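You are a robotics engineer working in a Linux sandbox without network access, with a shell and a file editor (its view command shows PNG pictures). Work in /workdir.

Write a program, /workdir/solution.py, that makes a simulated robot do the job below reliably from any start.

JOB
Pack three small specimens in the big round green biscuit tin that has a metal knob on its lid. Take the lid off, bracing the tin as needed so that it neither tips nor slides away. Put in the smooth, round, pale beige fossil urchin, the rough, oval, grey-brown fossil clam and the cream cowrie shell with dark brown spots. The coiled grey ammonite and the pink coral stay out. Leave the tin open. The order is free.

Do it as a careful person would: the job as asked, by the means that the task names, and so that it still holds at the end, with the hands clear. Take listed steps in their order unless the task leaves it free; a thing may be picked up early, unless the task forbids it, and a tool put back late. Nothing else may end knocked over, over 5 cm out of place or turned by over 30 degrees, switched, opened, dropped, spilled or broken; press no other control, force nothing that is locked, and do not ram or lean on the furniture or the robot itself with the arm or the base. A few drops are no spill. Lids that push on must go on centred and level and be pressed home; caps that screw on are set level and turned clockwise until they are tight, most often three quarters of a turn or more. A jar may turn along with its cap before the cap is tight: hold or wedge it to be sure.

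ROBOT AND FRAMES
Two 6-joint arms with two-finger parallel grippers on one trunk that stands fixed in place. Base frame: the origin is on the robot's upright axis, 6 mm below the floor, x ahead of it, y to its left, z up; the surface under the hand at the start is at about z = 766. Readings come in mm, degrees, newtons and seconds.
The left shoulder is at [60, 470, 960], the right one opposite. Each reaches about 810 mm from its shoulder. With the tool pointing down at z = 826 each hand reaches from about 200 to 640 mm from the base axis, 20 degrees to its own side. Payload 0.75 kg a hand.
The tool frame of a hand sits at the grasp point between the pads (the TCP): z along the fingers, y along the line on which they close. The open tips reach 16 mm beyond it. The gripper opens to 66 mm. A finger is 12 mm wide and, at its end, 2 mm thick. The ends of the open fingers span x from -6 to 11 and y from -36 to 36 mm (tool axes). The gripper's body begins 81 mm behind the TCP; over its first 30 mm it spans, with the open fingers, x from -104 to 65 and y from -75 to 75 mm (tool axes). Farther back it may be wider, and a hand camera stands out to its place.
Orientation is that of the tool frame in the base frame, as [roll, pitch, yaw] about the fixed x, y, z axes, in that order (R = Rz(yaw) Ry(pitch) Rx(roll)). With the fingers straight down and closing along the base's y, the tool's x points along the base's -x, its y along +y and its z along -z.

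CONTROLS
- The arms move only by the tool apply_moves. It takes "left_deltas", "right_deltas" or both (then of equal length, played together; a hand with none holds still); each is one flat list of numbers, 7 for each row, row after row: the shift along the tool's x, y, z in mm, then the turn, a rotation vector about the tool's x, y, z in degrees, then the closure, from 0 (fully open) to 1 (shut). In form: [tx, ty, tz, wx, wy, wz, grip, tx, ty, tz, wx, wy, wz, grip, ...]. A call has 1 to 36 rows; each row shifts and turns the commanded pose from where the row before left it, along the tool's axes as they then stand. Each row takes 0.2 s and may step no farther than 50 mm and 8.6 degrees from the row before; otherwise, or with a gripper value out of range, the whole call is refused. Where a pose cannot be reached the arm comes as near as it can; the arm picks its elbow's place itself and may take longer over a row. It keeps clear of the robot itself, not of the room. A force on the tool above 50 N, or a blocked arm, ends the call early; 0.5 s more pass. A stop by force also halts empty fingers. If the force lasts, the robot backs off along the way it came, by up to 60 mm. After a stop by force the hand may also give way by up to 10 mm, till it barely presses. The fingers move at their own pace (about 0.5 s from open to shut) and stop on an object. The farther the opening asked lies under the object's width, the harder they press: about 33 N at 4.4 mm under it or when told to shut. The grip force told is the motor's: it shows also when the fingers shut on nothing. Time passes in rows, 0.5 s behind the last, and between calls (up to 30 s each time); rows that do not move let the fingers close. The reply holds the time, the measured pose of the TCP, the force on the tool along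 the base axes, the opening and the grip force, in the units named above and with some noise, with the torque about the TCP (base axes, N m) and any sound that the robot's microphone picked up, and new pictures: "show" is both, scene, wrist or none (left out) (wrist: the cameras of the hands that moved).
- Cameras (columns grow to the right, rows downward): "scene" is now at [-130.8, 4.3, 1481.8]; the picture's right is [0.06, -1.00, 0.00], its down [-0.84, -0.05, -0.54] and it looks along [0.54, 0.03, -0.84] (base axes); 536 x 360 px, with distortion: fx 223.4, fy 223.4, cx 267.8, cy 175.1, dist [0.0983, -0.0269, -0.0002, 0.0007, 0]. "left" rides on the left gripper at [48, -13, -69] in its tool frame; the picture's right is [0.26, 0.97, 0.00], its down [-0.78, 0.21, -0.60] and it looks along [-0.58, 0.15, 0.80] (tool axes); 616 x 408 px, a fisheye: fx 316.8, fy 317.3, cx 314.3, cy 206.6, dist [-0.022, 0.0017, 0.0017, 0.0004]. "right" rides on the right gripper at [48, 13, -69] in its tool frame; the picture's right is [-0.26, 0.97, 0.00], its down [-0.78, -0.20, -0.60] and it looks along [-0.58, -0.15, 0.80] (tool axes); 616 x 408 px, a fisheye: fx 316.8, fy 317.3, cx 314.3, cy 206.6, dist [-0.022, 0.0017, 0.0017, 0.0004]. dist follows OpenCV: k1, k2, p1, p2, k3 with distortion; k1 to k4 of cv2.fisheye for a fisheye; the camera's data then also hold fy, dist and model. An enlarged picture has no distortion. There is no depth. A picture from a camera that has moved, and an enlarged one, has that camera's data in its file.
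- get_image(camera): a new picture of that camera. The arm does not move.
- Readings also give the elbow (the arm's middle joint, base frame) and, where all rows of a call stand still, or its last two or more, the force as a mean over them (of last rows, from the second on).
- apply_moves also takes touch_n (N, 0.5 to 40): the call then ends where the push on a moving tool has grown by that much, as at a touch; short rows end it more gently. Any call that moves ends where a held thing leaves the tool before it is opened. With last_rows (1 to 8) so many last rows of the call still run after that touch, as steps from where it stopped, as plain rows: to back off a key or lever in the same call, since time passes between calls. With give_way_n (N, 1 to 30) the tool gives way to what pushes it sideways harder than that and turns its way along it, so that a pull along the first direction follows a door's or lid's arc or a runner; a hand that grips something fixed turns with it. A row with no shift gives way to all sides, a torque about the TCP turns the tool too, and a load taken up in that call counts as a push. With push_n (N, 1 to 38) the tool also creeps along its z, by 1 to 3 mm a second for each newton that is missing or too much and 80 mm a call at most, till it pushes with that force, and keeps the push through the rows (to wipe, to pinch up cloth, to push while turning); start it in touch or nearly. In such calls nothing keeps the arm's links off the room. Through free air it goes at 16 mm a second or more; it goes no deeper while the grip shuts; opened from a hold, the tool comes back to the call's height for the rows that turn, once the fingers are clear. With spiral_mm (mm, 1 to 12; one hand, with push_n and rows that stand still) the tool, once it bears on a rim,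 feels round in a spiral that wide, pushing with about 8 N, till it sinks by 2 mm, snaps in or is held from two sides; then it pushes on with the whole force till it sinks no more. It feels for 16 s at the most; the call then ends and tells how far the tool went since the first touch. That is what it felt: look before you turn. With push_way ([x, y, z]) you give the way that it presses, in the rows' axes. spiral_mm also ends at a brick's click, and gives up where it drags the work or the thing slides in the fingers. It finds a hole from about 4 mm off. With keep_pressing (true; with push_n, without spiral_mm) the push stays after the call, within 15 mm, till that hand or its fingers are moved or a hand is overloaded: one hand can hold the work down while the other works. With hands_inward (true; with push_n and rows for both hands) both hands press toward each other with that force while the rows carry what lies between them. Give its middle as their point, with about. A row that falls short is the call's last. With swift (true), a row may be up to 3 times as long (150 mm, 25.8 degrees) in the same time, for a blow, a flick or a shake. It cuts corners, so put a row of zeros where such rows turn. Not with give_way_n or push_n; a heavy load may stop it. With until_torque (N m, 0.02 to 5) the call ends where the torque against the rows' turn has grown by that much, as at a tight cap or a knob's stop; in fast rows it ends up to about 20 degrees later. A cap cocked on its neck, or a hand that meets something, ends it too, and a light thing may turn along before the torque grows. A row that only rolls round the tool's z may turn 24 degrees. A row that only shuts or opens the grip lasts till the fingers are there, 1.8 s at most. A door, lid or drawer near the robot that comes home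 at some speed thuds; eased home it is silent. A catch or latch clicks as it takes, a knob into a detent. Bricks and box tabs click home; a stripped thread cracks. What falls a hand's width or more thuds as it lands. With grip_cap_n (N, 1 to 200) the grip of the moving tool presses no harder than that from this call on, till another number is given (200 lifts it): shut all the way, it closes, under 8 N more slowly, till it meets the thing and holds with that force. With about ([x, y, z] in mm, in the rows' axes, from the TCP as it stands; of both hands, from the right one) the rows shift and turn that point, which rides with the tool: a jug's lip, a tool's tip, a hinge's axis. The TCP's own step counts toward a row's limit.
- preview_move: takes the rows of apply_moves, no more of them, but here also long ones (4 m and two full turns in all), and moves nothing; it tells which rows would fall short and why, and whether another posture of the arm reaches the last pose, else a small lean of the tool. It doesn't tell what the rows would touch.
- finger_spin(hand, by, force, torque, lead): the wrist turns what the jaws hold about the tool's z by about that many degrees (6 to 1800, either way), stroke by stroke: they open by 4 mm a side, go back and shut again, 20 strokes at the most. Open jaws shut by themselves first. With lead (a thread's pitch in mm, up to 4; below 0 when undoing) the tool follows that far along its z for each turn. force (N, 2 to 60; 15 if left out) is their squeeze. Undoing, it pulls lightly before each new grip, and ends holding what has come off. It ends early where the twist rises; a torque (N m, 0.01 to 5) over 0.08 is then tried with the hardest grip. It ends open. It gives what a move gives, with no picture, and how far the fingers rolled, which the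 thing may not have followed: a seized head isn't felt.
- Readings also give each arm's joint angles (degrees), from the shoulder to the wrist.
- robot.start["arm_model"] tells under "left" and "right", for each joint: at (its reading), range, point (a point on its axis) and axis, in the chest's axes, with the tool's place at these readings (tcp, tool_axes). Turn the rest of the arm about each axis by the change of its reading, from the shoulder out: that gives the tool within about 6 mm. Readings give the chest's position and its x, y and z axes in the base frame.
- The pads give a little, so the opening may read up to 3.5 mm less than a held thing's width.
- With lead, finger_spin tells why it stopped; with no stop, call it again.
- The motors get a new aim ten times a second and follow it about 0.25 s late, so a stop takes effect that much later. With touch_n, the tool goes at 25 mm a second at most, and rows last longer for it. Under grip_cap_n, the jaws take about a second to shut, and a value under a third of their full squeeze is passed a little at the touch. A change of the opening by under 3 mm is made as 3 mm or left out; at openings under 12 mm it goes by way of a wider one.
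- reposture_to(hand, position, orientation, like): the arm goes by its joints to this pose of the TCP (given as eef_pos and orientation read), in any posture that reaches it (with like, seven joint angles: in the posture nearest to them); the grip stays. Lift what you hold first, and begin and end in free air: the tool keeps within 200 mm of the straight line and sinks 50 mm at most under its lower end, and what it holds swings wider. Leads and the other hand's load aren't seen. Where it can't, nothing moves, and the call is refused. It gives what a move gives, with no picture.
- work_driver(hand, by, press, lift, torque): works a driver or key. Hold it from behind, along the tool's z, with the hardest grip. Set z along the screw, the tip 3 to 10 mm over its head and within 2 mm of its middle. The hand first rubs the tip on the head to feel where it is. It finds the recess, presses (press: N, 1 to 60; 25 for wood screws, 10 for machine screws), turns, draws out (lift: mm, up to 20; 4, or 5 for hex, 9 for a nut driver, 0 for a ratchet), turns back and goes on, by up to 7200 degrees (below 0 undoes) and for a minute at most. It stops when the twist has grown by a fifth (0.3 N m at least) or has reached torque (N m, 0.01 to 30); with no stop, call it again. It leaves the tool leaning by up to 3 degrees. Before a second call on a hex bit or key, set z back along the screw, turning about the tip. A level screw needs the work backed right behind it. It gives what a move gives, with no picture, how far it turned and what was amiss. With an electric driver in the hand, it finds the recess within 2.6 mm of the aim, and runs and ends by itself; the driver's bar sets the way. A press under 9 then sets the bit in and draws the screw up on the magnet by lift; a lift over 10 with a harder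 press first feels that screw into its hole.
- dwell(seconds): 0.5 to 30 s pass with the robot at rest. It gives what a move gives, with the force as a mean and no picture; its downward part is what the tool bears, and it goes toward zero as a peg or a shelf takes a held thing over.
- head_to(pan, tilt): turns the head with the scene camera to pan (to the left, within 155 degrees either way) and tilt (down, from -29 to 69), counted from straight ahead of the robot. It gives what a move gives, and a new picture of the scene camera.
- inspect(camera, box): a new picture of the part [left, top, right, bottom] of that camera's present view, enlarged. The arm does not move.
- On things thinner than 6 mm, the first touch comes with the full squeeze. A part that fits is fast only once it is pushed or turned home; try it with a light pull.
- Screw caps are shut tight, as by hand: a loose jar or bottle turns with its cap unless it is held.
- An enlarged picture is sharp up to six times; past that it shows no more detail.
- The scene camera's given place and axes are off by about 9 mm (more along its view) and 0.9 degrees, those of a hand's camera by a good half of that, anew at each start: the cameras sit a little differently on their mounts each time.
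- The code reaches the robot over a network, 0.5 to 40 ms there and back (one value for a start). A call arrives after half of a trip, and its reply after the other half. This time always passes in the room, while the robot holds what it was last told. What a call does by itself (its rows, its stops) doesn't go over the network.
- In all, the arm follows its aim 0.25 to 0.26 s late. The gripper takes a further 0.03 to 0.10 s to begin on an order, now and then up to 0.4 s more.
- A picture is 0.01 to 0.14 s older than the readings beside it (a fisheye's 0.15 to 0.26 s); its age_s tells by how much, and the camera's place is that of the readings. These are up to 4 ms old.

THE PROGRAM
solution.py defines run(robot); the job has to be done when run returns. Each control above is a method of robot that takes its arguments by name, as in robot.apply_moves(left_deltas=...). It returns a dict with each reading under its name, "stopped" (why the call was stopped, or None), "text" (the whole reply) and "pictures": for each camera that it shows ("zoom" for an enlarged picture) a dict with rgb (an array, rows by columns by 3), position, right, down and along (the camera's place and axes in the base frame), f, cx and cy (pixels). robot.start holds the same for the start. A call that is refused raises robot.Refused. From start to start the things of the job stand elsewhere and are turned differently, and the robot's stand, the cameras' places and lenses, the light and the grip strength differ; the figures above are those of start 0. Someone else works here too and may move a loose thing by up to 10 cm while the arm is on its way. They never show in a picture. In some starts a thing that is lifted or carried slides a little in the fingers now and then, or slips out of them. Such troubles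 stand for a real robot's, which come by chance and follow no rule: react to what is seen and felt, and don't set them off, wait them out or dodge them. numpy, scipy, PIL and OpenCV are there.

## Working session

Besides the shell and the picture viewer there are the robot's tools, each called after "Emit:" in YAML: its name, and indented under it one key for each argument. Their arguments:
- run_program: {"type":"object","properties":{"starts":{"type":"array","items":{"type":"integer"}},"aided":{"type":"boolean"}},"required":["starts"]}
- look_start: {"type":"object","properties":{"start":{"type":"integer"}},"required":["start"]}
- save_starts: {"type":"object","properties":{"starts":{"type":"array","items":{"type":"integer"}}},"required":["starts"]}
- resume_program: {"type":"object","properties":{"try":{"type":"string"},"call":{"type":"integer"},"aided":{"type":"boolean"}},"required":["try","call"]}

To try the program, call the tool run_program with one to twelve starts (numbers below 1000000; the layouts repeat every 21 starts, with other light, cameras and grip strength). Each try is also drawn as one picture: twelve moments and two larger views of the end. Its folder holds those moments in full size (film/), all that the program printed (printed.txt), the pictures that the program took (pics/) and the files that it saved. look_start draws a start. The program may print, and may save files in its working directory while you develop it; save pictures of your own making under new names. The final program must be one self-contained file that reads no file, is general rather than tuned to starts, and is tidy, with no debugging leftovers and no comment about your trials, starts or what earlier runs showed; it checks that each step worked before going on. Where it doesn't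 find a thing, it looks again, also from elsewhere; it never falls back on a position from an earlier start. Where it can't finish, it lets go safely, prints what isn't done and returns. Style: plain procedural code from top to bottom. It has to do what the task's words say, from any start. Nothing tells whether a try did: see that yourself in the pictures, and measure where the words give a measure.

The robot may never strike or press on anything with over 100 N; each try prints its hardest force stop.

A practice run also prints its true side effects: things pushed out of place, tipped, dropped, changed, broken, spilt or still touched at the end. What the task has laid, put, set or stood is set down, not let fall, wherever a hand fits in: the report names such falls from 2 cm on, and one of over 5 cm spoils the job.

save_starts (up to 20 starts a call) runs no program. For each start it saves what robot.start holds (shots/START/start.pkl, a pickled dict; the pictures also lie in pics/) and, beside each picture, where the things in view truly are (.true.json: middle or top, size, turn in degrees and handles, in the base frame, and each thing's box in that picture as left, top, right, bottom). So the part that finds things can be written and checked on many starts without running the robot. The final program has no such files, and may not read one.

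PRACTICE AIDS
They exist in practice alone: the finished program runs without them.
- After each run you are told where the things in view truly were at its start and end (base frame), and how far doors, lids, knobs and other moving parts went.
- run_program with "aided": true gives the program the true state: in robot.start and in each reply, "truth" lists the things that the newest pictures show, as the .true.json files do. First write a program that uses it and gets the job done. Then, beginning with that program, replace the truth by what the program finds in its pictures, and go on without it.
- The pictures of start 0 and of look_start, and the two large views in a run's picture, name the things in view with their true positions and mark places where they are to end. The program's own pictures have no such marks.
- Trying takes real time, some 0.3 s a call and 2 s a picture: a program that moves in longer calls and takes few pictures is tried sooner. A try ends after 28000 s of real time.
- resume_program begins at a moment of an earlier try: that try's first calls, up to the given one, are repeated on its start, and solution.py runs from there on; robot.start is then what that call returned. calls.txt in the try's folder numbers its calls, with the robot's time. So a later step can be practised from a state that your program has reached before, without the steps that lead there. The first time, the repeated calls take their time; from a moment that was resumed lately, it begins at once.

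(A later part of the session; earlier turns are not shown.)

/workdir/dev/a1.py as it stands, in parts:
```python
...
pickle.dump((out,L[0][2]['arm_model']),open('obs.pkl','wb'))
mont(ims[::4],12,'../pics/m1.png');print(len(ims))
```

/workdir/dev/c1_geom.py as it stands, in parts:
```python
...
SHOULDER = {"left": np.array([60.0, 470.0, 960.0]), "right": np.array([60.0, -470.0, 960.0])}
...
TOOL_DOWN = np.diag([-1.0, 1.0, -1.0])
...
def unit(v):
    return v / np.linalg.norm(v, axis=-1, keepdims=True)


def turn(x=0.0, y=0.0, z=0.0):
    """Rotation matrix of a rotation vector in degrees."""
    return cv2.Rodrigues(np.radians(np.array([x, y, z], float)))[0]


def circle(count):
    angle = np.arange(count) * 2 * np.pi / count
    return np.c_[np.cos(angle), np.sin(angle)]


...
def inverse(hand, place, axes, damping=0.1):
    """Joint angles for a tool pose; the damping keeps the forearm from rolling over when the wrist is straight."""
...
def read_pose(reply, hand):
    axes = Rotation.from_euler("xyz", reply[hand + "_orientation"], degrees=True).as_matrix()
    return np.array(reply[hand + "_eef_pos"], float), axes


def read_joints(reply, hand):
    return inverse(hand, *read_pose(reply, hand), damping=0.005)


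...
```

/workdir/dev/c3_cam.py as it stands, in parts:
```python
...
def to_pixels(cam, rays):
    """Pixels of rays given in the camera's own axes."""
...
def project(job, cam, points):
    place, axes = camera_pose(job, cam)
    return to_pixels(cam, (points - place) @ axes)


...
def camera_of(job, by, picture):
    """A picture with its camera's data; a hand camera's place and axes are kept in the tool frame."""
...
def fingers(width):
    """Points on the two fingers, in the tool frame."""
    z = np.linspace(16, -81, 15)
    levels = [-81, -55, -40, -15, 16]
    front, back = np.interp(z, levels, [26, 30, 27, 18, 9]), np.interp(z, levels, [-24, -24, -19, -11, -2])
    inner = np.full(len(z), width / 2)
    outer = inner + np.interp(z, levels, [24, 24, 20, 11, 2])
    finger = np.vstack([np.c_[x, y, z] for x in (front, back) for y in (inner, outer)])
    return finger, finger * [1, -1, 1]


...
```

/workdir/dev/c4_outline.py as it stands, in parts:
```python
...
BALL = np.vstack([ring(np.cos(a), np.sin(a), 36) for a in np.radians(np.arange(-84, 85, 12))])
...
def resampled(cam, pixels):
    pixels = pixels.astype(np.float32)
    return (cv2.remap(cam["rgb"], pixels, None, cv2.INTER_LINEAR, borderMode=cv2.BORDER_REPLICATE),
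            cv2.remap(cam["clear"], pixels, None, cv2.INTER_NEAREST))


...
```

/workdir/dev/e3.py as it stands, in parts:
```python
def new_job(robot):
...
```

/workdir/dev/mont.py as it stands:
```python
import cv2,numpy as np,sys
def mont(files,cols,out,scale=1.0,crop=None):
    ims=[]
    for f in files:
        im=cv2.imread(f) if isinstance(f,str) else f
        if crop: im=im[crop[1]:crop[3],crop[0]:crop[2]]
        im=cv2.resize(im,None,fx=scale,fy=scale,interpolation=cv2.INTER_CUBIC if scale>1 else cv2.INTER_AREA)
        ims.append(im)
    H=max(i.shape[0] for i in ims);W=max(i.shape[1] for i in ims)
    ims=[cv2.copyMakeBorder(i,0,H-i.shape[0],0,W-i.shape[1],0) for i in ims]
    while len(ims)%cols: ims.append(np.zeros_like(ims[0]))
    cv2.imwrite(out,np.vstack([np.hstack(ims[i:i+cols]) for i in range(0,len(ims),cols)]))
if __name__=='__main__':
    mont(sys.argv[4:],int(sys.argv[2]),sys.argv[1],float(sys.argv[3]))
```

Emit:
run_program:
  starts: [1,4,11,17,18,21]
  aided: true

```text
start 1: the program ran to its end; ended at 44 s after 42 calls; force stops 0; side effects: none; picture: runs/007_start1/film.png
truly, at the start (base frame, mm): round tin middle [549.0, 31.0, 800.0], turned -88.0 degrees; fossil urchin middle [517.0, -115.0, 772.0], turned 55.0 degrees; fossil clam middle [371.0, 62.0, 768.0], turned 101.0 degrees; cowrie shell middle [474.0, 228.0, 770.0], turned 68.0 degrees; lid middle [549.0, 31.0, 845.0], turned -88.0 degrees; door bolt middle [418.0, -453.0, 1030.0], slid to 0.0 (shut 0.0, open 18.0); ink pad middle [675.0, 271.0, 764.0], turned -79.0 degrees; right table drawer middle [499.0, 160.0, 668.0], slid to 0.0 (shut 0.0, open 290.0); pink coral middle [651.0, -147.0, 785.0], turned -58.0 degrees; specimen dish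 middle [650.0, -145.0, 773.0], turned -88.0 degrees; ink pad lid middle [750.0, 285.0, 777.0], turned to 164.9 degrees (shut 0.0, open 172.0); rubber stamp middle [600.0, 563.0, 796.0], turned -88.0 degrees
truly, at the end (base frame, mm): round tin middle [548.0, 31.0, 800.0], turned -88.0 degrees; fossil urchin middle [517.0, -115.0, 772.0], turned 55.0 degrees; fossil clam middle [371.0, 62.0, 768.0], turned 101.0 degrees; cowrie shell middle [474.0, 228.0, 770.0], turned 68.0 degrees; lid middle [549.0, 31.0, 846.0], turned -87.0 degrees; door bolt middle [418.0, -453.0, 1030.0], slid to 0.0 (shut 0.0, open 18.0); pink coral middle [651.0, -147.0, 785.0], turned -58.0 degrees; specimen dish middle [650.0, -145.0, 773.0], turned -88.0 degrees; right table drawer middle [499.0, 160.0, 668.0], slid to 0.0 (shut 0.0, open 290.0); ink pad middle [675.0, 271.0, 764.0], turned -79.0 degrees; fossil brush middle [787.0, -65.0, 774.0], turned -26.0 degrees; specimen scale middle [832.0, 96.0, 766.0], turned -95.0 degrees; ink pad lid middle [750.0, 285.0, 777.0], turned to 164.9 degrees (shut 0.0, open 172.0); sponge middle [807.0, -195.0, 773.0]; worn sponge middle [910.0, -48.0, 768.0]
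truly, parts that move: door bolt slides from 0 (shut) to 18 (open) mm: 0 at the start, 0 to 0 on the way, 0 at the end; right table drawer slides from 0 (shut) to 290 (open) mm: 0 at the start, 0 to 0 on the way, 0 at the end; ink pad lid turns from 0 (shut) to 172 (open) degrees: 164.9 at the start, 164.9 to 164.9 on the way, 164.9 at the end; specimen scale tare button slides from 0 (shut) to 2 (open) mm: -0 at the start, -0 to -0 on the way, -0 at the end

start 4: the program ran to its end; ended at 40 s after 40 calls; force stops 0; side effects: none; picture: runs/007_start4/film.png
truly, at the start (base frame, mm): round tin middle [490.0, 59.0, 811.0], turned -87.0 degrees; fossil urchin middle [334.0, -109.0, 784.0], turned 14.0 degrees; fossil clam middle [292.0, 54.0, 780.0], turned 22.0 degrees; cowrie shell middle [423.0, 237.0, 781.0], turned -127.0 degrees; lid middle [490.0, 59.0, 856.0], turned -87.0 degrees; ink pad middle [610.0, 301.0, 775.0], turned -78.0 degrees; pink coral middle [596.0, -117.0, 796.0], turned -57.0 degrees; specimen dish middle [595.0, -115.0, 784.0], turned -87.0 degrees; ink pad lid middle [682.0, 317.0, 796.0], turned to 152.1 degrees (shut 0.0, open 172.0); rubber stamp middle [528.0, 592.0, 807.0], turned -87.0 degrees; ammonite label card middle [688.0, 436.0, 769.0], turned -98.0 degrees; specimen scale tare button middle [682.0, 81.0, 787.0], slid to -0.0 (shut 0.0, open 2.0)
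truly, at the end (base frame, mm): round tin middle [489.0, 59.0, 811.0], turned -87.0 degrees; fossil urchin middle [334.0, -109.0, 784.0], turned 14.0 degrees; fossil clam middle [292.0, 54.0, 780.0], turned 22.0 degrees; cowrie shell middle [423.0, 237.0, 781.0], turned -127.0 degrees; lid middle [489.0, 59.0, 857.0], turned -87.0 degrees; door bolt middle [371.0, -429.0, 1041.0], slid to 0.0 (shut 0.0, open 18.0); pink coral middle [596.0, -117.0, 796.0], turned -57.0 degrees; specimen dish middle [595.0, -115.0, 784.0], turned -87.0 degrees; ink pad middle [610.0, 301.0, 775.0], turned -78.0 degrees; fossil brush middle [730.0, -32.0, 785.0], turned -25.0 degrees; specimen scale middle [771.0, 131.0, 777.0], turned -94.0 degrees; ink pad lid middle [682.0, 317.0, 796.0], turned to 152.1 degrees (shut 0.0, open 172.0); sponge middle [753.0, -161.0, 785.0]; worn sponge middle [852.0, -12.0, 779.0]
truly, parts that move: ink pad lid turns from 0 (shut) to 172 (open) degrees: 152.1 at the start, 152.1 to 152.1 on the way, 152.1 at the end; specimen scale tare button slides from 0 (shut) to 2 (open) mm: -0 at the start, -0 to -0 on the way, -0 at the end; door bolt slides from 0 (shut) to 18 (open) mm: 0 at the start, 0 to 0 on the way, 0 at the end; right table drawer slides from 0 (shut) to 290 (open) mm: 0 at the start, 0 to 0 on the way, 0 at the end

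start 11: the program ran to its end; ended at 44 s after 42 calls; force stops 0; side effects: none; picture: runs/007_start11/film.png
truly, at the start (base frame, mm): round tin middle [718.0, 533.0, 801.0], turned -50.0 degrees; fossil urchin middle [738.0, 364.0, 774.0], turned 12.0 degrees; fossil clam middle [621.0, 397.0, 771.0], turned 146.0 degrees; cowrie shell middle [500.0, 599.0, 772.0], turned 111.0 degrees
truly, at the end (base frame, mm): round tin middle [717.0, 532.0, 801.0], turned -50.0 degrees; fossil urchin middle [738.0, 364.0, 774.0], turned 12.0 degrees; fossil clam middle [621.0, 397.0, 771.0], turned 146.0 degrees; cowrie shell middle [500.0, 599.0, 772.0], turned 111.0 degrees; lid middle [717.0, 532.0, 848.0], turned -50.0 degrees; pink coral middle [908.0, 455.0, 786.0], turned -20.0 degrees; specimen dish middle [907.0, 456.0, 775.0], turned -50.0 degrees; right table drawer middle [600.0, 603.0, 669.0], slid to 0.0 (shut 0.0, open 290.0); ink pad middle [671.0, 800.0, 765.0], turned -41.0 degrees; fossil brush middle [966.0, 603.0, 776.0], turned 12.0 degrees; specimen scale middle [901.0, 758.0, 768.0], turned -57.0 degrees; ink pad lid middle [720.0, 857.0, 778.0], turned to 165.7 degrees (shut 0.0, open 172.0); sponge middle [1061.0, 513.0, 775.0]; worn sponge middle [1052.0, 692.0, 770.0]
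truly, parts that move: right table drawer slides from 0 (shut) to 290 (open) mm: 0 at the start, 0 to 0 on the way, 0 at the end; specimen scale tare button slides from 0 (shut) to 2 (open) mm: -0 at the start, -0 to -0 on the way, -0 at the end; ink pad lid turns from 0 (shut) to 172 (open) degrees: 165.7 at the start, 165.7 to 165.7 on the way, 165.7 at the end

start 17: the program ran to its end; ended at 36 s after 38 calls; force stops 0; side effects: none; picture: runs/007_start17/film.png
truly, at the start (base frame, mm): round tin middle [563.0, -697.0, 807.0], turned -133.0 degrees; fossil urchin middle [390.0, -557.0, 780.0], turned -170.0 degrees; fossil clam middle [507.0, -426.0, 776.0], turned 66.0 degrees; cowrie shell middle [602.0, -477.0, 777.0], turned 31.0 degrees; lid middle [563.0, -697.0, 852.0], turned -133.0 degrees
truly, at the end (base frame, mm): round tin middle [563.0, -697.0, 807.0], turned -132.0 degrees; fossil urchin middle [390.0, -557.0, 780.0], turned -170.0 degrees; fossil clam middle [507.0, -426.0, 776.0], turned 66.0 degrees; cowrie shell middle [602.0, -477.0, 777.0], turned 31.0 degrees; lid middle [563.0, -697.0, 853.0], turned -132.0 degrees; pink coral middle [510.0, -896.0, 791.0], turned -103.0 degrees; specimen dish middle [512.0, -894.0, 780.0], turned -133.0 degrees; specimen scale tare button middle [713.0, -820.0, 783.0], slid to -0.0 (shut 0.0, open 2.0); right table drawer middle [618.0, -571.0, 675.0], slid to 0.0 (shut 0.0, open 290.0); fossil brush middle [665.0, -934.0, 781.0], turned -71.0 degrees; ink pad middle [822.0, -616.0, 771.0], turned -124.0 degrees; specimen scale middle [810.0, -850.0, 773.0], turned -140.0 degrees; ink pad lid middle [885.0, -658.0, 782.0], turned to 167.7 degrees (shut 0.0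, open 172.0); sponge middle [588.0, -1039.0, 780.0]; worn sponge middle [765.0, -1007.0, 775.0]
truly, parts that move: right table drawer slides from 0 (shut) to 290 (open) mm: 0 at the start, 0 to 0 on the way, 0 at the end; specimen scale tare button slides from 0 (shut) to 2 (open) mm: -0 at the start, -0 to -0 on the way, -0 at the end; ink pad lid turns from 0 (shut) to 172 (open) degrees: 167.7 at the start, 167.7 to 167.7 on the way, 167.7 at the end

start 18: the program ran to its end; ended at 41 s after 40 calls; force stops 0; side effects: none; picture: runs/007_start18/film.png
truly, at the start (base frame, mm): round tin middle [427.0, 785.0, 806.0], turned -41.0 degrees; fossil urchin middle [428.0, 532.0, 780.0], turned -142.0 degrees; fossil clam middle [155.0, 715.0, 777.0], turned 56.0 degrees; cowrie shell middle [228.0, 649.0, 776.0], turned 114.0 degrees; door bolt middle [694.0, 360.0, 1037.0], slid to 0.0 (shut 0.0, open 18.0); lid middle [427.0, 785.0, 852.0], turned -41.0 degrees
truly, at the end (base frame, mm): round tin middle [433.0, 772.0, 806.0], turned -41.0 degrees; fossil urchin middle [428.0, 532.0, 780.0], turned -142.0 degrees; fossil clam middle [155.0, 715.0, 777.0], turned 56.0 degrees; cowrie shell middle [228.0, 649.0, 776.0], turned 114.0 degrees; lid middle [433.0, 772.0, 852.0], turned -42.0 degrees; pink coral middle [627.0, 738.0, 792.0], turned -11.0 degrees; specimen dish middle [625.0, 739.0, 780.0], turned -41.0 degrees; right table drawer middle [299.0, 835.0, 674.0], slid to 0.0 (shut 0.0, open 290.0); fossil brush middle [660.0, 894.0, 781.0], turned 21.0 degrees; ink pad middle [337.0, 1040.0, 770.0], turned -32.0 degrees; specimen scale middle [571.0, 1036.0, 773.0], turned -48.0 degrees; ink pad lid middle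 [376.0, 1104.0, 787.0], turned to 158.8 degrees (shut 0.0, open 172.0); sponge middle [768.0, 821.0, 780.0]; worn sponge middle [730.0, 996.0, 775.0]
truly, parts that move: door bolt slides from 0 (shut) to 18 (open) mm: 0 at the start, 0 to 0 on the way, 0 at the end; right table drawer slides from 0 (shut) to 290 (open) mm: 0 at the start, 0 to 0 on the way, 0 at the end; ink pad lid turns from 0 (shut) to 172 (open) degrees: 158.8 at the start, 158.8 to 158.8 on the way, 158.8 at the end; specimen scale tare button slides from 0 (shut) to 2 (open) mm: -0 at the start, -0 to -0 on the way, -0 at the end

start 21: the program ran to its end; ended at 39 s after 39 calls; force stops 0; side effects: none; picture: runs/007_start21/film.png
truly, at the start (base frame, mm): round tin middle [519.0, 79.0, 808.0], turned -86.0 degrees; fossil urchin middle [316.0, 35.0, 781.0], turned 70.0 degrees; fossil clam middle [305.0, 154.0, 777.0], turned 62.0 degrees; cowrie shell middle [287.0, 233.0, 779.0], turned 28.0 degrees; lid middle [519.0, 79.0, 854.0], turned -86.0 degrees; door bolt middle [404.0, -409.0, 1039.0], slid to 0.0 (shut 0.0, open 18.0); pink coral middle [627.0, -96.0, 792.0], turned -56.0 degrees
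truly, at the end (base frame, mm): round tin middle [520.0, 81.0, 808.0], turned -86.0 degrees; fossil urchin middle [316.0, 35.0, 781.0], turned 70.0 degrees; fossil clam middle [305.0, 154.0, 777.0], turned 62.0 degrees; cowrie shell middle [287.0, 233.0, 779.0], turned 28.0 degrees; lid middle [519.0, 82.0, 855.0], turned -86.0 degrees; specimen scale tare button middle [711.0, 103.0, 785.0], slid to -0.0 (shut 0.0, open 2.0); door bolt middle [404.0, -409.0, 1039.0], slid to 0.0 (shut 0.0, open 18.0); pink coral middle [627.0, -96.0, 792.0], turned -56.0 degrees; specimen dish middle [626.0, -94.0, 781.0], turned -86.0 degrees; right table drawer middle [465.0, 206.0, 676.0], slid to 0.0 (shut 0.0, open 290.0); ink pad middle [639.0, 323.0, 772.0], turned -77.0 degrees; fossil brush middle [761.0, -10.0, 783.0], turned -24.0 degrees; specimen scale middle [800.0, 153.0, 775.0], turned -93.0 degrees; ink pad lid middle [710.0, 339.0, 793.0], turned to 153.8 degrees (shut 0.0, open 172.0); sponge middle [784.0, -139.0, 782.0]; worn sponge middle [883.0, 11.0, 777.0]
truly, parts that move: door bolt slides from 0 (shut) to 18 (open) mm: 0 at the start, 0 to 0 on the way, 0 at the end; right table drawer slides from 0 (shut) to 290 (open) mm: 0 at the start, 0 to 0 on the way, 0 at the end; specimen scale tare button slides from 0 (shut) to 2 (open) mm: -0 at the start, -0 to -0 on the way, -0 at the end; ink pad lid turns from 0 (shut) to 172 (open) degrees: 153.8 at the start, 153.8 to 153.8 on the way, 153.8 at the end
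```

```bash
cd /workdir; for d in runs/007_*; do echo $d; grep -E "!!|grip|'lid'|FAIL|Error" $d/dbg.txt | sed -e 's/  */ /g' -e "s/'size'[^]]*], //g" -e "s/'name': //g" -e "s/'foot_top_z[^]]*]//g" -e "s/'handles[^]]*]]//" -e "s/[',{}]//g" -e 's/\.0//g' | cut -c1-200; done; cd dev; cat c1_geom.py c2_move.py c3_cam.py c4_outline.py > core.py; python3 - <<'E'
from core import *
from mont import *
import pickle
ims=[]
for sp in (0,-90):
    c,(C,A),p,R=pickle.load(open(f'../runs/006_start0/grip{sp}.pkl','rb'))
    print(R.T@unit(C-p))
    v=R.T@(C-p);ax=1 if abs(v[0])>abs(v[1]) else 0
    g=np.zeros((720,720,3));a,b=np.mgrid[0:720,0:720]/3;g[...,ax]=a-120;g[...,2]=b-200
    im=resampled(c,to_pixels(c,(g@R.T+p-C)@A))[0][...,::-1];im=(255*(im/255.)**.6).astype(np.uint8).copy()
    for k in range(0,720,60):
        cv2.line(im,(k,0),(k,720),(255,255,0),1);cv2.line(im,(0,k),(720,k),(255,255,0),1);cv2.putText(im,str(k//3-200),(k,12),0,.45,(0,0,255));cv2.putText(im,str(k//3-120),(0,k),0,.45,(0,0,255))
    for f in fingers(66):
        for q in f: cv2.circle(im,(int((q[2]+200)*3),int((q[ax]+120)*3)),2,(0,0,255),-1)
    ims.append(im)
mont(ims,2,'../pics/m1.png')
E
```

```text
runs/007_start1
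 18 see left urchin FAIL sc 0.58 vis 0.11 sur 0 res 00 err [1.6 0.2 3. ] size [2.5 2.1 0.9] yaw -17 desk 2.5
 23 see left urchin FAIL sc 0.57 vis 0.11 sur 0 res 00 err [1.9 0.5 3. ] size [2.5 2.2 0.8] yaw -17 desk 2.6
 28 see left shut tin FAIL sc 0.68 vis 0.27 sur 0 res 00 err [3. 1.2] rh [97.1 87.2] desk 2.6
 28 see left urchin FAIL sc 0.59 vis 0.12 sur 0 res 00 err [2.1 0.7 2.9] size [2.5 2.2 0.8] yaw -17 desk 2.5
 29 !! None [heard: pop]
 29 grip l 00 -> 20.10 22.30
 32 lid centre: [549 31 851] yaw: -88 tilt: 0   round tin centre: [548 31 800] yaw: -88 tilt: 0 
 34 lid centre: [549 31 855] yaw: -88 tilt: 0   round tin centre: [548 31 800] yaw: -88 tilt: 0 
 36 lid centre: [548 31 866] yaw: -88 tilt: 0   round tin centre: [548 31 800] yaw: -88 tilt: 0 
 38 lid centre: [549 31 893] yaw: -88 tilt: 0   round tin centre: [548 31 800] yaw: -88 tilt: 0 
 40 grip l 660 -> 65.60 0.10
 41 lid centre: [549 31 846] yaw: -87 tilt: 0   round tin centre: [548 31 800] yaw: -88 tilt: 0 
runs/007_start11
 28 see left shut tin FAIL sc 0.65 vis 0.20 sur 0 res 00 err [-3. 4.1] rh [97.5 86.3] desk 2.7
 29 !! None [heard: pop]
 29 grip l 00 -> 20.50 19.50
 32 lid centre: [718 532 849] yaw: -50 tilt: 0   round tin centre: [718 532 801] yaw: -50 tilt: 0 
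 34 lid centre: [718 532 856] yaw: -50 tilt: 0   round tin centre: [717 532 801] yaw: -50 tilt: 0 
 36 lid centre: [718 533 869] yaw: -50 tilt: 0   round tin centre: [717 532 801] yaw: -50 tilt: 0 
 38 lid centre: [719 534 892] yaw: -50 tilt: 0   round tin centre: [717 532 801] yaw: -50 tilt: 0 
 40 grip l 660 -> 65.80 0.10
 41 lid centre: [717 532 848] yaw: -50 tilt: 0   round tin centre: [717 532 801] yaw: -50 tilt: 0 
 42 !! None [heard: snap]
runs/007_start17
 7 see scene knob FAIL sc 0.69 vis 0.94 sur 1.4 res 1.60 err [ 4.1 -1.4 -0.7] knob [ 0. 0. 15. 10.] desk -1.6
 25 grip r 00 -> 19.80 330
 27 !! None [heard: pop]
 28 lid centre: [565 -697 860] yaw: -132 tilt: 0   round tin centre: [564 -697 807] yaw: -132 tilt: 0 
 30 lid centre: [563 -696 859] yaw: -132 tilt: 1   round tin centre: [563 -697 807] yaw: -132 tilt: 0 
 32 lid centre: [562 -696 869] yaw: -132 tilt: 1   round tin centre: [563 -697 807] yaw: -132 tilt: 0 
 34 lid centre: [563 -697 893] yaw: -132 tilt: 1   round tin centre: [563 -697 807] yaw: -132 tilt: 0 
 36 grip r 660 -> 660 00
 37 lid centre: [563 -697 853] yaw: -132 tilt: 0   round tin centre: [563 -697 807] yaw: -132 tilt: 0 
runs/007_start18
 9 see scene clam FAIL sc 0.58 vis 0.68 sur 0 res 00 err [ 0. 0. -2.] size [-3.5 -3. -1. ] yaw 0 desk -1
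 12 see left knob FAIL sc 0.70 vis 10 sur 0.8 res 2.74 err [ 0.2 1.2 -0.9] knob [-0.2 0. 14.7 10. ] desk -1.7
 27 grip l 00 -> 18.60 24.30
 29 !! None [heard: pop]
 30 lid centre: [423 784 852] yaw: -42 tilt: 0   round tin centre: [423 784 806] yaw: -41 tilt: 0 
 32 lid centre: [422 783 854] yaw: -42 tilt: 0   round tin centre: [422 783 806] yaw: -41 tilt: 0 
 34 lid centre: [421 782 862] yaw: -41 tilt: 1   round tin centre: [421 782 806] yaw: -41 tilt: 0 
 36 lid centre: [421 783 886] yaw: -42 tilt: 1   round tin centre: [419 781 806] yaw: -41 tilt: 0 
 37 !! None [heard: snap]
 38 grip l 660 -> 650 00
 39 lid centre: [434 773 852] yaw: -41 tilt: 0   round tin centre: [434 773 806] yaw: -41 tilt: 0 
runs/007_start21
 25 see left shut tin FAIL sc 0.71 vis 0.30 sur 0 res 00 err [-2. -0.9] rh [97.4 86.9] desk -1.4
 26 !! None [heard: pop]
 26 grip l 00 -> 20.20 23.80
 29 lid centre: [520 81 858] yaw: -86 tilt: 0   round tin centre: [520 81 808] yaw: -86 tilt: 0 
 31 lid centre: [519 81 861] yaw: -86 tilt: 1   round tin centre: [520 81 808] yaw: -86 tilt: 0 
 33 lid centre: [520 80 880] yaw: -86 tilt: 2   round tin centre: [519 82 808] yaw: -86 tilt: 0 
 35 lid centre: [520 81 901] yaw: -86 tilt: 1   round tin centre: [519 82 808] yaw: -86 tilt: 0 
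 37 grip l 660 -> 65.90 00
 38 lid centre: [519 82 855] yaw: -86 tilt: 0   round tin centre: [520 81 808] yaw: -86 tilt: 0 
runs/007_start4
 12 see left cowrie FAIL sc 0.68 vis 10 sur 1.2 res 7.82 err [ 1.9 4.6 -1.9] size [2.2 0.9 1.1] yaw -2 desk -2
 27 grip l 00 -> 19.50 32.90
 29 !! None [heard: pop]
 30 lid centre: [488 59 860] yaw: -87 tilt: 0   round tin centre: [489 59 811] yaw: -87 tilt: 0 
 32 lid centre: [489 58 873] yaw: -87 tilt: 0   round tin centre: [489 59 811] yaw: -87 tilt: 0 
 34 lid centre: [489 58 880] yaw: -87 tilt: 0   round tin centre: [489 59 811] yaw: -87 tilt: 0 
 36 lid centre: [488 59 905] yaw: -87 tilt: 0   round tin centre: [489 59 811] yaw: -87 tilt: 0 
 38 grip l 660 -> 65.70 00
 39 lid centre: [489 59 857] yaw: -87 tilt: 0   round tin centre: [489 59 811] yaw: -87 tilt: 0 
[-0.10132295 -0.91714225 -0.38546564]
[-0.90754262  0.10855722 -0.40568672]
```

View /workdir/pics/m1.png

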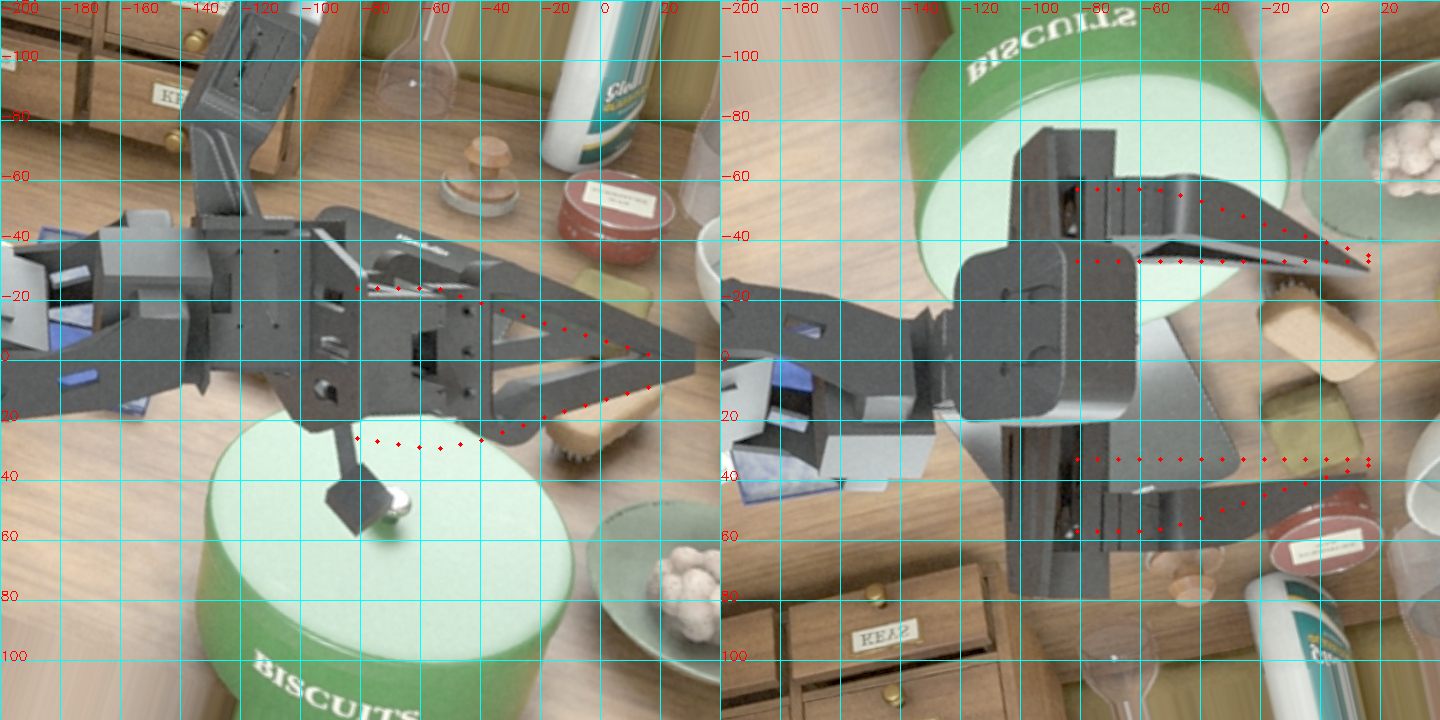

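```bash
cd /workdir; sed -e 's/  */ /g' runs/007_start18/dbg.txt | grep -v "'lid'" | grep -E "move|knob|mount" | cut -c1-150; cd dev; cat > jl.py <<'E'
from core import *
import pickle,sys
np.set_printoptions(suppress=True,precision=2,linewidth=170)
L=pickle.load(open(sys.argv[1]+'/log.pkl','rb'));h=sys.argv[2]
p,R=read_pose(L[0][2],h);q0=read_joints(L[0][2],h);c0=q0
for i,(n,kw,r) in enumerate(L):
    if h+'_deltas' in kw:
        for row in np.reshape(kw[h+'_deltas'],(-1,7)): p=p+R@row[:3];R=R@turn(*row[3:6])
        if r['stopped']: p,R=read_pose(r,h)
        c=inverse(h,p,R,.005);q=read_joints(r,h)
        if int(sys.argv[3])<=i<=int(sys.argv[4]): print(i,'dcmd',(c-c0)[[0,1,2,4]],'dq',(q-q0)[[0,1,2,4]],'cmd-q',(c-q))
        q0=q;c0=c
E
python3 jl.py ../runs/007_start18 left 10 40 | sed 's/  */ /g'
```

```text
 1 move l t2 [ 316. 423. 1030. 0. 0. 0.] off [0.2 0.2 1.5 0.7 0. 0.2] F [12. -1. 7.] g 66.10
 2 mount 1.34 [6.6 2. 2.8]
 3 move r t5 [ 172. -235. 1030. 0. 0. 0.] off [-1.5 -1.7 1.6 0.8 -0.1 -0. ] F [ 4. 13. 4.] g 66.10
 4 mount 0.60 [-3. -0.6 3. ]
 7 see scene knob OK sc 0.71 vis 1.00 sur 0.4 res 0.35 err [-0.9 1.7 -0.7] knob [-0.2 0. 14.7 10. ] desk -1.5
 11 move l t10 [ 240. 625. 1022. 0. 0. 0.] off [-0.9 -1.9 -4.4 -1. -0.8 -0.5] F [-6. -8. -5.] g 66.10
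 12 see left knob FAIL sc 0.70 vis 1.00 sur 0.8 res 2.74 err [ 0.2 1.2 -0.9] knob [-0.2 0. 14.7 10. ] desk -1.7
 13 move l t12 [ 354. 720. 1001. 5. 0. -30.] off [-0.2 0.6 -2.3 -0.2 0. 0.4] F [-12. -10. -4.] g 66.10
 14 see left knob OK sc 0.76 vis 1.00 sur 0.4 res 0.48 err [ 1.2 2.8 -2.2] knob [-0.1 0.1 14.8 9.8] desk -3.4
 15 move l t14 [408. 770. 970. 5. 0. 0.] off [ 3.2 -1.2 0.1 -0.4 0. 0.7] F [-14. -13. -5.] g 66.10
 16 see left knob OK sc 0.87 vis 1.00 sur 0.7 res 0.26 err [-0.6 1.6 -2.3] knob [-0.2 0.2 14.9 9.7] desk -3.6
 17 move l t16 [429. 789. 910. 5. 0. 0.] off [ 0.3 -0.9 0.7 0. -0. 0.4] F [-10. -9. 0.] g 66.10
 18 see left knob OK sc 0.88 vis 1.00 sur 0.6 res 0.33 err [-1.2 1.8 -2.1] knob [-0.3 0.3 14.8 9.7] desk -3.4
 19 move l t18 [428. 789. 895. 5. 0. 0.] off [-1.4 -1. -1.6 -0.3 0.1 -0.4] F [4. 2. 6.] g 66.10
 20 move l t19 [428. 789. 895. 5. 0. 0.] off [-0.7 0.1 -1.1 -0.3 -0. 0.4] F [-14. -13. -2.] g 66.10
 21 see left knob OK sc 0.86 vis 1.00 sur 0.3 res 0.22 err [-1.4 1.9 -1.9] knob [-0.2 0.3 14.8 9.6] desk -3.2
 22 move l t21 [428. 789. 870. 5. 0. 0.] off [ 1.6 1.2 1.6 0.6 0. -0.1] F [8. 7. 9.] g 65.70
 23 move l t22 [428. 789. 870. 5. 0. 0.] off [ 1.5 1.2 1.5 0.5 -0.1 0.1] F [7. 7. 8.] g 65.70
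 24 move l t24 [428. 789. 870. 5. 0. 0.] off [-0.3 0. 1.6 0.1 -0.2 0.3] F [4. 3. 6.] g 66.10
 25 move l t25 [428. 789. 870. 5. 0. 0.] off [-0.1 -0.2 1.6 0.1 -0.1 0.2] F [ 2. 4. 10.] g 65.70
 26 see left knob OK sc 0.79 vis 1.00 sur 0.6 res 0.60 err [-0.2 3.2 -1.7] knob [-0.2 0.3 14.6 9.6] desk -3.0
 29 move l t29 [427. 790. 877. 5. 0. -0.] off [-0.8 -2.3 -5. -0.5 0.2 -0.5] F [-5. -3. -5.] g 18.60
 31 move l t31 [427. 790. 884. 5. 0. -0.] off [-1.8 -3. -9.6 -1.2 0.1 -0.5] F [-6. -5. -8.] g 18.60
 33 move l t33 [427. 790. 897. 5. 0. -0.] off [ -2.6 -3.1 -14.5 -1.9 -0. -0.1] F [ 4. 4. -8.] g 18.60
 35 move l t36 [427. 790. 922. 5. 0. -0.] off [ -2.1 -2.6 -16. -2.2 -0.1 -0.4] F [ -2. -2. -11.] g 18.60
 37 move l t38 [427. 790. 874. 5. 0. -0.] off [-1.1 -1.2 -2.1 -0.5 0.1 -0.7] F [ 9. 10. 14.] g 18.60
 40 move l t41 [405. 770. 971. 5. 0. 0.] off [ -0.5 -3.4 -10. -1.5 0.1 -0.1] F [ -2. -2. -10.] g 65.70
11 dcmd [51.29 -2. 4.3 -0.55] dq [51.66 -3.3 5.49 -0.48] cmd-q [-0.41 0.67 -0.91 0.63 -0.02 -0.78]
13 dcmd [ -1.17 25.69 -22.76 -9.66] dq [ -1.04 25.93 -22.63 -9.87] cmd-q [-0.54 0.43 -1.04 0.59 0.19 -0.32]
15 dcmd [ 1.32 14.43 -14.61 0.12] dq [ 0.81 15.02 -15.55 0.66] cmd-q [-0.03 -0.16 -0.11 0.56 -0.36 -0.38]
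17 dcmd [ 0.93 8.12 -0.99 -7.87] dq [ 0.84 8. -0.92 -7.65] cmd-q [ 0.06 -0.04 -0.17 0.62 -0.58 0.19]
19 dcmd [ 0.27 1.02 2.63 -2.49] dq [ 0.25 0.98 1.84 -2.58] cmd-q [ 0.08 0.01 0.62 0.51 -0.48 -0.1 ]
20 dcmd [ 0.02 0.04 -1.19 0.31] dq [ 0.09 0.24 -0.51 0.35] cmd-q [ 0.01 -0.2 -0.05 0.54 -0.51 -0.3 ]
22 dcmd [ 0. 1.67 2.74 -4.22] dq [-0.01 1.55 1.96 -4.4 ] cmd-q [ 0.03 -0.08 0.72 0.53 -0.34 -0.14]
23 dcmd [0.02 0.12 0.1 0.54] dq [ 0.04 0.05 -0.07 0.12] cmd-q [ 0. -0.01 0.9 0.62 0.08 -0.07]
24 dcmd [-0.02 0.07 0.17 0.24] dq [ 0.07 -0.15 0.23 0.32] cmd-q [-0.09 0.21 0.84 0.89 0.01 0.09]
25 dcmd [-0.45 0.22 -0.06 -0.08] dq [-0.08 -0.01 0.01 0. ] cmd-q [-0.47 0.43 0.77 0.98 -0.07 0.17]
27 dcmd [0. 0. 0. 0.] dq [ 0.13 0.05 -0.02 0.08] cmd-q [-0.6 0.38 0.8 0.78 -0.15 -0.05]
29 dcmd [ 0.13 -1.64 -1.16 0.83] dq [-0.21 -0.07 0.09 0.48] cmd-q [-0.26 -1.2 -0.46 0.78 0.2 -0.2 ]
31 dcmd [ 0.36 -0.53 -0.53 1.07] dq [ 0.05 0.01 -0.54 1.23] cmd-q [ 0.05 -1.74 -0.46 0.59 0.04 -0.43]
33 dcmd [-0.01 -0.93 -1.08 2.02] dq [ 0.11 -0.32 -1.16 2.18] cmd-q [-0.06 -2.35 -0.38 0.74 -0.12 -0.13]
35 dcmd [-0.01 -1.57 -2.42 3.99] dq [ 0.01 -1.28 -2.61 4.21] cmd-q [-0.08 -2.64 -0.19 0.8 -0.34 -0.52]
37 dcmd [ 0.03 4.57 5.03 -7.95] dq [-0.04 1.7 4.16 -7.56] cmd-q [-0.02 0.24 0.69 0.8 -0.73 -0.5 ]
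38 dcmd [0. 0. 0. 0.] dq [ 0.54 -0.13 0.1 -0.48] cmd-q [-0.56 0.37 0.59 0.5 -0.25 -0.61]
40 dcmd [ -0.49 -12.7 -1.77 12.79] dq [ -0.9 -10.55 -0.66 12.71] cmd-q [-0.15 -1.78 -0.52 0.59 -0.17 -0.05]
```

```bash
cd /workdir/dev; sed -n '1,9p' e3.py > newjob.py; cat > t1.py <<'E'
from core import *
from mont import *
import pickle,json
exec(open('newjob.py').read())
import types
def load(s):
    d=pickle.load(open(f'../shots/{s}/start.pkl','rb'));T={}
    for c in ('scene','left','right'):
        for t in json.load(open(f'../shots/{s}/pics/000_{c}.true.json'))['things']: T[t['name']]=t
    job=new_job(types.SimpleNamespace(start=d));job['scene']=camera_of(job,'scene',d['pictures']['scene']);return job,T
if __name__=='__main__':
  ims=[]
  for s in (0,2,4,9,13,14,19,20,32,38,39,15):
    job,T=load(s);t=T['round tin']['centre']
    a,b=np.mgrid[-200:201,-200:201]*-4.
    rgb,cl=resampled(job['scene'],project(job,job['scene'],np.dstack([a+t[0],b+t[1],a*0+763])))
    im=(rgb*cl[...,None])[...,::-1].copy()
    for h in SHOULDER: cv2.circle(im,tuple(int(v) for v in 200-(SHOULDER[h][1::-1]-t[1::-1])/4),int(690/4),(255,255,0))
    ims.append(im[50:350])
  mont(ims,4,'../pics/m1.png',1.1)
E
python3 t1.py
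```

```text
(no output)
```

View /workdir/pics/m1.png

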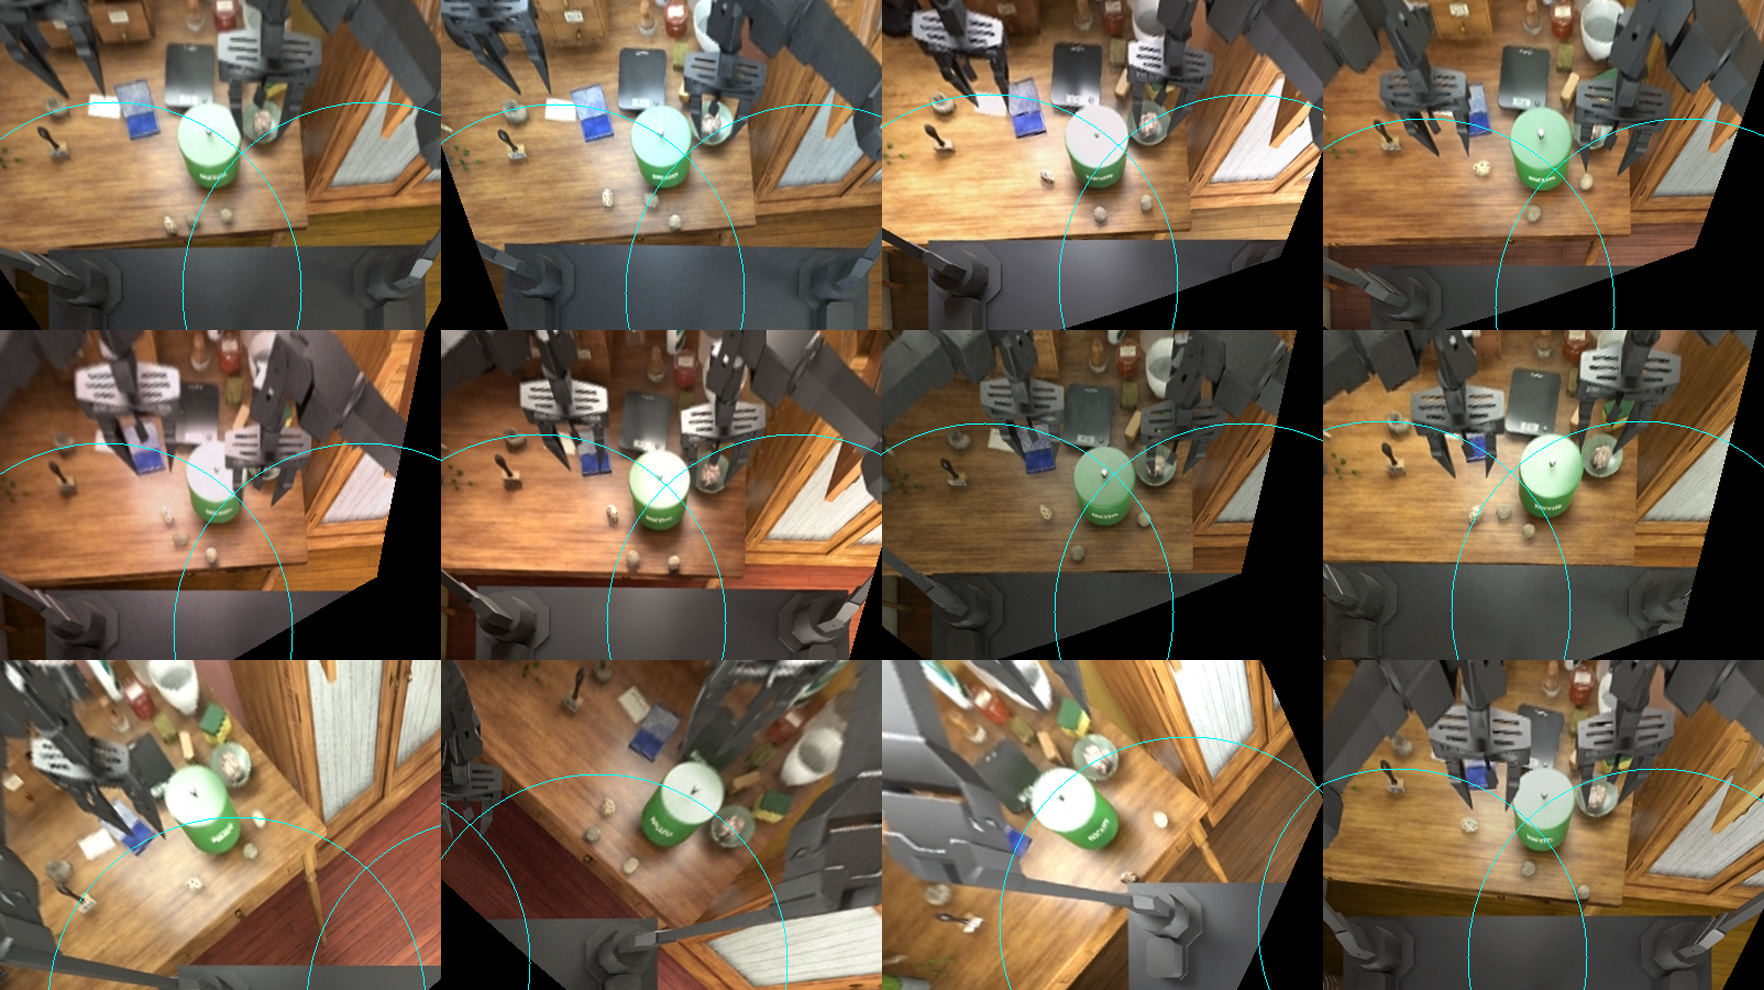

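```bash
cd /workdir/dev; sed -i 's/\[26, 30, 27, 18, 9\]), np.interp(z, levels, \[-24, -24, -19, -11, -2\])/[21, 28, 27, 18, 9]), np.interp(z, levels, [-22, -22, -19, -11, -2])/; s/\[24, 24, 20, 11, 2\]/[26, 26, 25, 15, 2.5]/' c3_cam.py; cat c1_geom.py c2_move.py c3_cam.py c4_outline.py > core.py; cat > t2.py <<'E'
from t1 import *
np.set_printoptions(suppress=True,precision=0,linewidth=170)
def hand_points(hand,width):
    rail=[(s*(31-10*abs(y)/75),y,z) for y in np.linspace(-75,75,11) for s in (-1,0,1) for z in (-81,-105)]
    lens=12*BALL[::13]+[54,-np.sign(SHOULDER[hand][1])*14,-77]
    back=[(x,y,z) for x,z in ((-45,-115),(-72,-110),(-104,-93),(-125,-115)) for y in (-25,0,25)]
    return np.vstack([*fingers(width),rail,lens,back])
H=hand_points('left',54)-[3.5,0,8]
g=np.arange(-48,49,12.);S=np.array([(a,b) for a in g for b in g[4:]])
for D in (600,635,660,682,700):
  for RW in (597,):
    Q=np.full(len(S),-99.);B=[None]*len(S)
    for tilt in range(-8,50,2):
      for lean in (-16,-8,0,8,16):
        for spin in (-168,-150,-120,-90,-60,-30,0,30,60,90,120,150,168):
            R=turn(y=-tilt)@turn(x=lean)@turn(z=spin)@TOOL_DOWN
            P=H@R.T+[0,0,12];P[:,2]+=max(0,1-P[:,2].min())
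            w=np.hypot(*(S+[D,0]-(R@[3.5,0,208])[:2]).T)
            rad=96-np.linalg.norm(S[:,None]+P[:,:2],axis=2);ab=P[:,2]-85
            c=(np.hypot(np.maximum(rad,0),np.maximum(ab,0))+np.minimum(np.maximum(rad,ab),0)).min(1)
            for i in np.where((w<RW)&(c>Q))[0]: Q[i]=c[i];B[i]=(tilt,lean,spin)
    print(D,RW)
    for j in (0,2,3,4): print('  side',g[4+j],' '.join('%3d(%d,%d,%d)'%(Q[i*5+j],*B[i*5+j]) if B[i*5+j] else '-' for i in (0,1,2,4,6,7,8)))
E
python3 t2.py
```

```text
600 597
  side 0.0   8(-8,0,0)  17(-8,0,-168)  22(-6,0,-150)  23(2,0,0)  24(10,0,-60)  22(20,0,-60)  21(20,0,0)
  side 24.0   7(-8,8,168)  15(-8,8,150)  19(-6,8,120)  23(8,16,30)  24(12,16,90)  21(20,16,90)  17(32,16,30)
  side 36.0   6(-8,16,-30)  10(-8,16,168)  16(-6,8,120)  20(2,16,60)  20(24,16,0)  18(16,16,30)  17(24,16,30)
  side 48.0   1(-8,16,150)   5(-8,16,120)  15(-6,16,120)  17(2,16,90)  15(10,16,60)  12(16,16,60)   7(22,16,60)
635 597
  side 0.0   5(-2,-8,168)  10(0,0,-168)  13(4,0,-168)  15(12,0,0)  18(20,-8,-60)  22(22,-8,-60)  20(26,0,0)
  side 24.0   2(-2,8,168)   8(0,8,150)   9(4,0,150)  18(12,8,0)  21(20,8,-30)  20(26,8,-30)  17(32,16,30)
  side 36.0   1(-2,8,150)   5(0,8,150)   8(4,16,168)  16(12,16,30)  20(24,16,0)  18(28,16,0)  14(28,16,30)
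  side 48.0  -1(-2,16,150)   2(0,16,150)   4(4,16,150)   7(12,16,-60)  10(22,16,-60)  10(24,16,90)   4(26,16,60)
660 597
  side 0.0   0(4,-8,168)   3(8,-8,168)   7(10,0,-168)   7(20,0,0)  14(26,0,0)  17(30,0,0)  18(34,0,0)
  side 24.0  -1(4,8,168)   1(8,8,168)   2(12,0,150)   9(20,16,0)  13(26,0,-30)  18(30,8,-30)  15(48,8,-30)
  side 36.0  -4(4,16,168)   0(8,8,150)   2(12,16,168)  10(20,16,0)  18(28,16,0)  16(38,16,-30)  10(36,16,0)
  side 48.0  -4(4,16,150)  -5(8,16,150)  -3(12,8,-60)   3(18,16,150)   7(28,16,0)   7(34,16,0)   3(40,16,90)
682 597
  side 0.0  -5(10,-8,168)  -4(14,0,-168)  -5(18,0,-90)   1(26,0,0)  10(34,0,0)   9(38,0,0)  12(42,-8,-60)
  side 24.0  -5(10,8,168)  -3(14,8,168)  -6(20,16,30)   2(26,8,0)   7(34,0,-30)  13(38,0,-30)  15(48,8,-30)
  side 36.0  -8(10,16,168)  -5(14,8,150)  -6(18,0,150)   3(28,16,0)   8(34,8,-30)  15(40,16,-30)   9(48,16,-60)
  side 48.0  -9(12,16,-30)  -9(14,8,150)  -8(18,16,168)  -3(28,16,0)   6(36,16,-30)   6(38,16,-60)   1(42,16,90)
700 597
  side 0.0 -11(16,-8,168) -10(18,0,-168) -11(24,0,30)  -4(32,0,0)   2(40,0,0)   2(44,0,0)   8(48,-8,-60)
  side 24.0 -10(16,8,168) -11(18,0,168) -12(26,16,30)  -1(32,8,0)   2(42,16,0)   9(44,0,-30)  12(48,8,-60)
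  side 36.0 -12(16,16,168) -11(20,0,150) -13(22,8,150)  -1(34,16,0)   4(40,8,-30)  12(46,16,-30)   8(48,8,-60)
  side 48.0 -14(18,16,-30) -12(20,8,150) -13(22,8,150)  -6(34,16,0)   4(42,16,-30)   6(46,16,-30)   0(48,8,-60)
```

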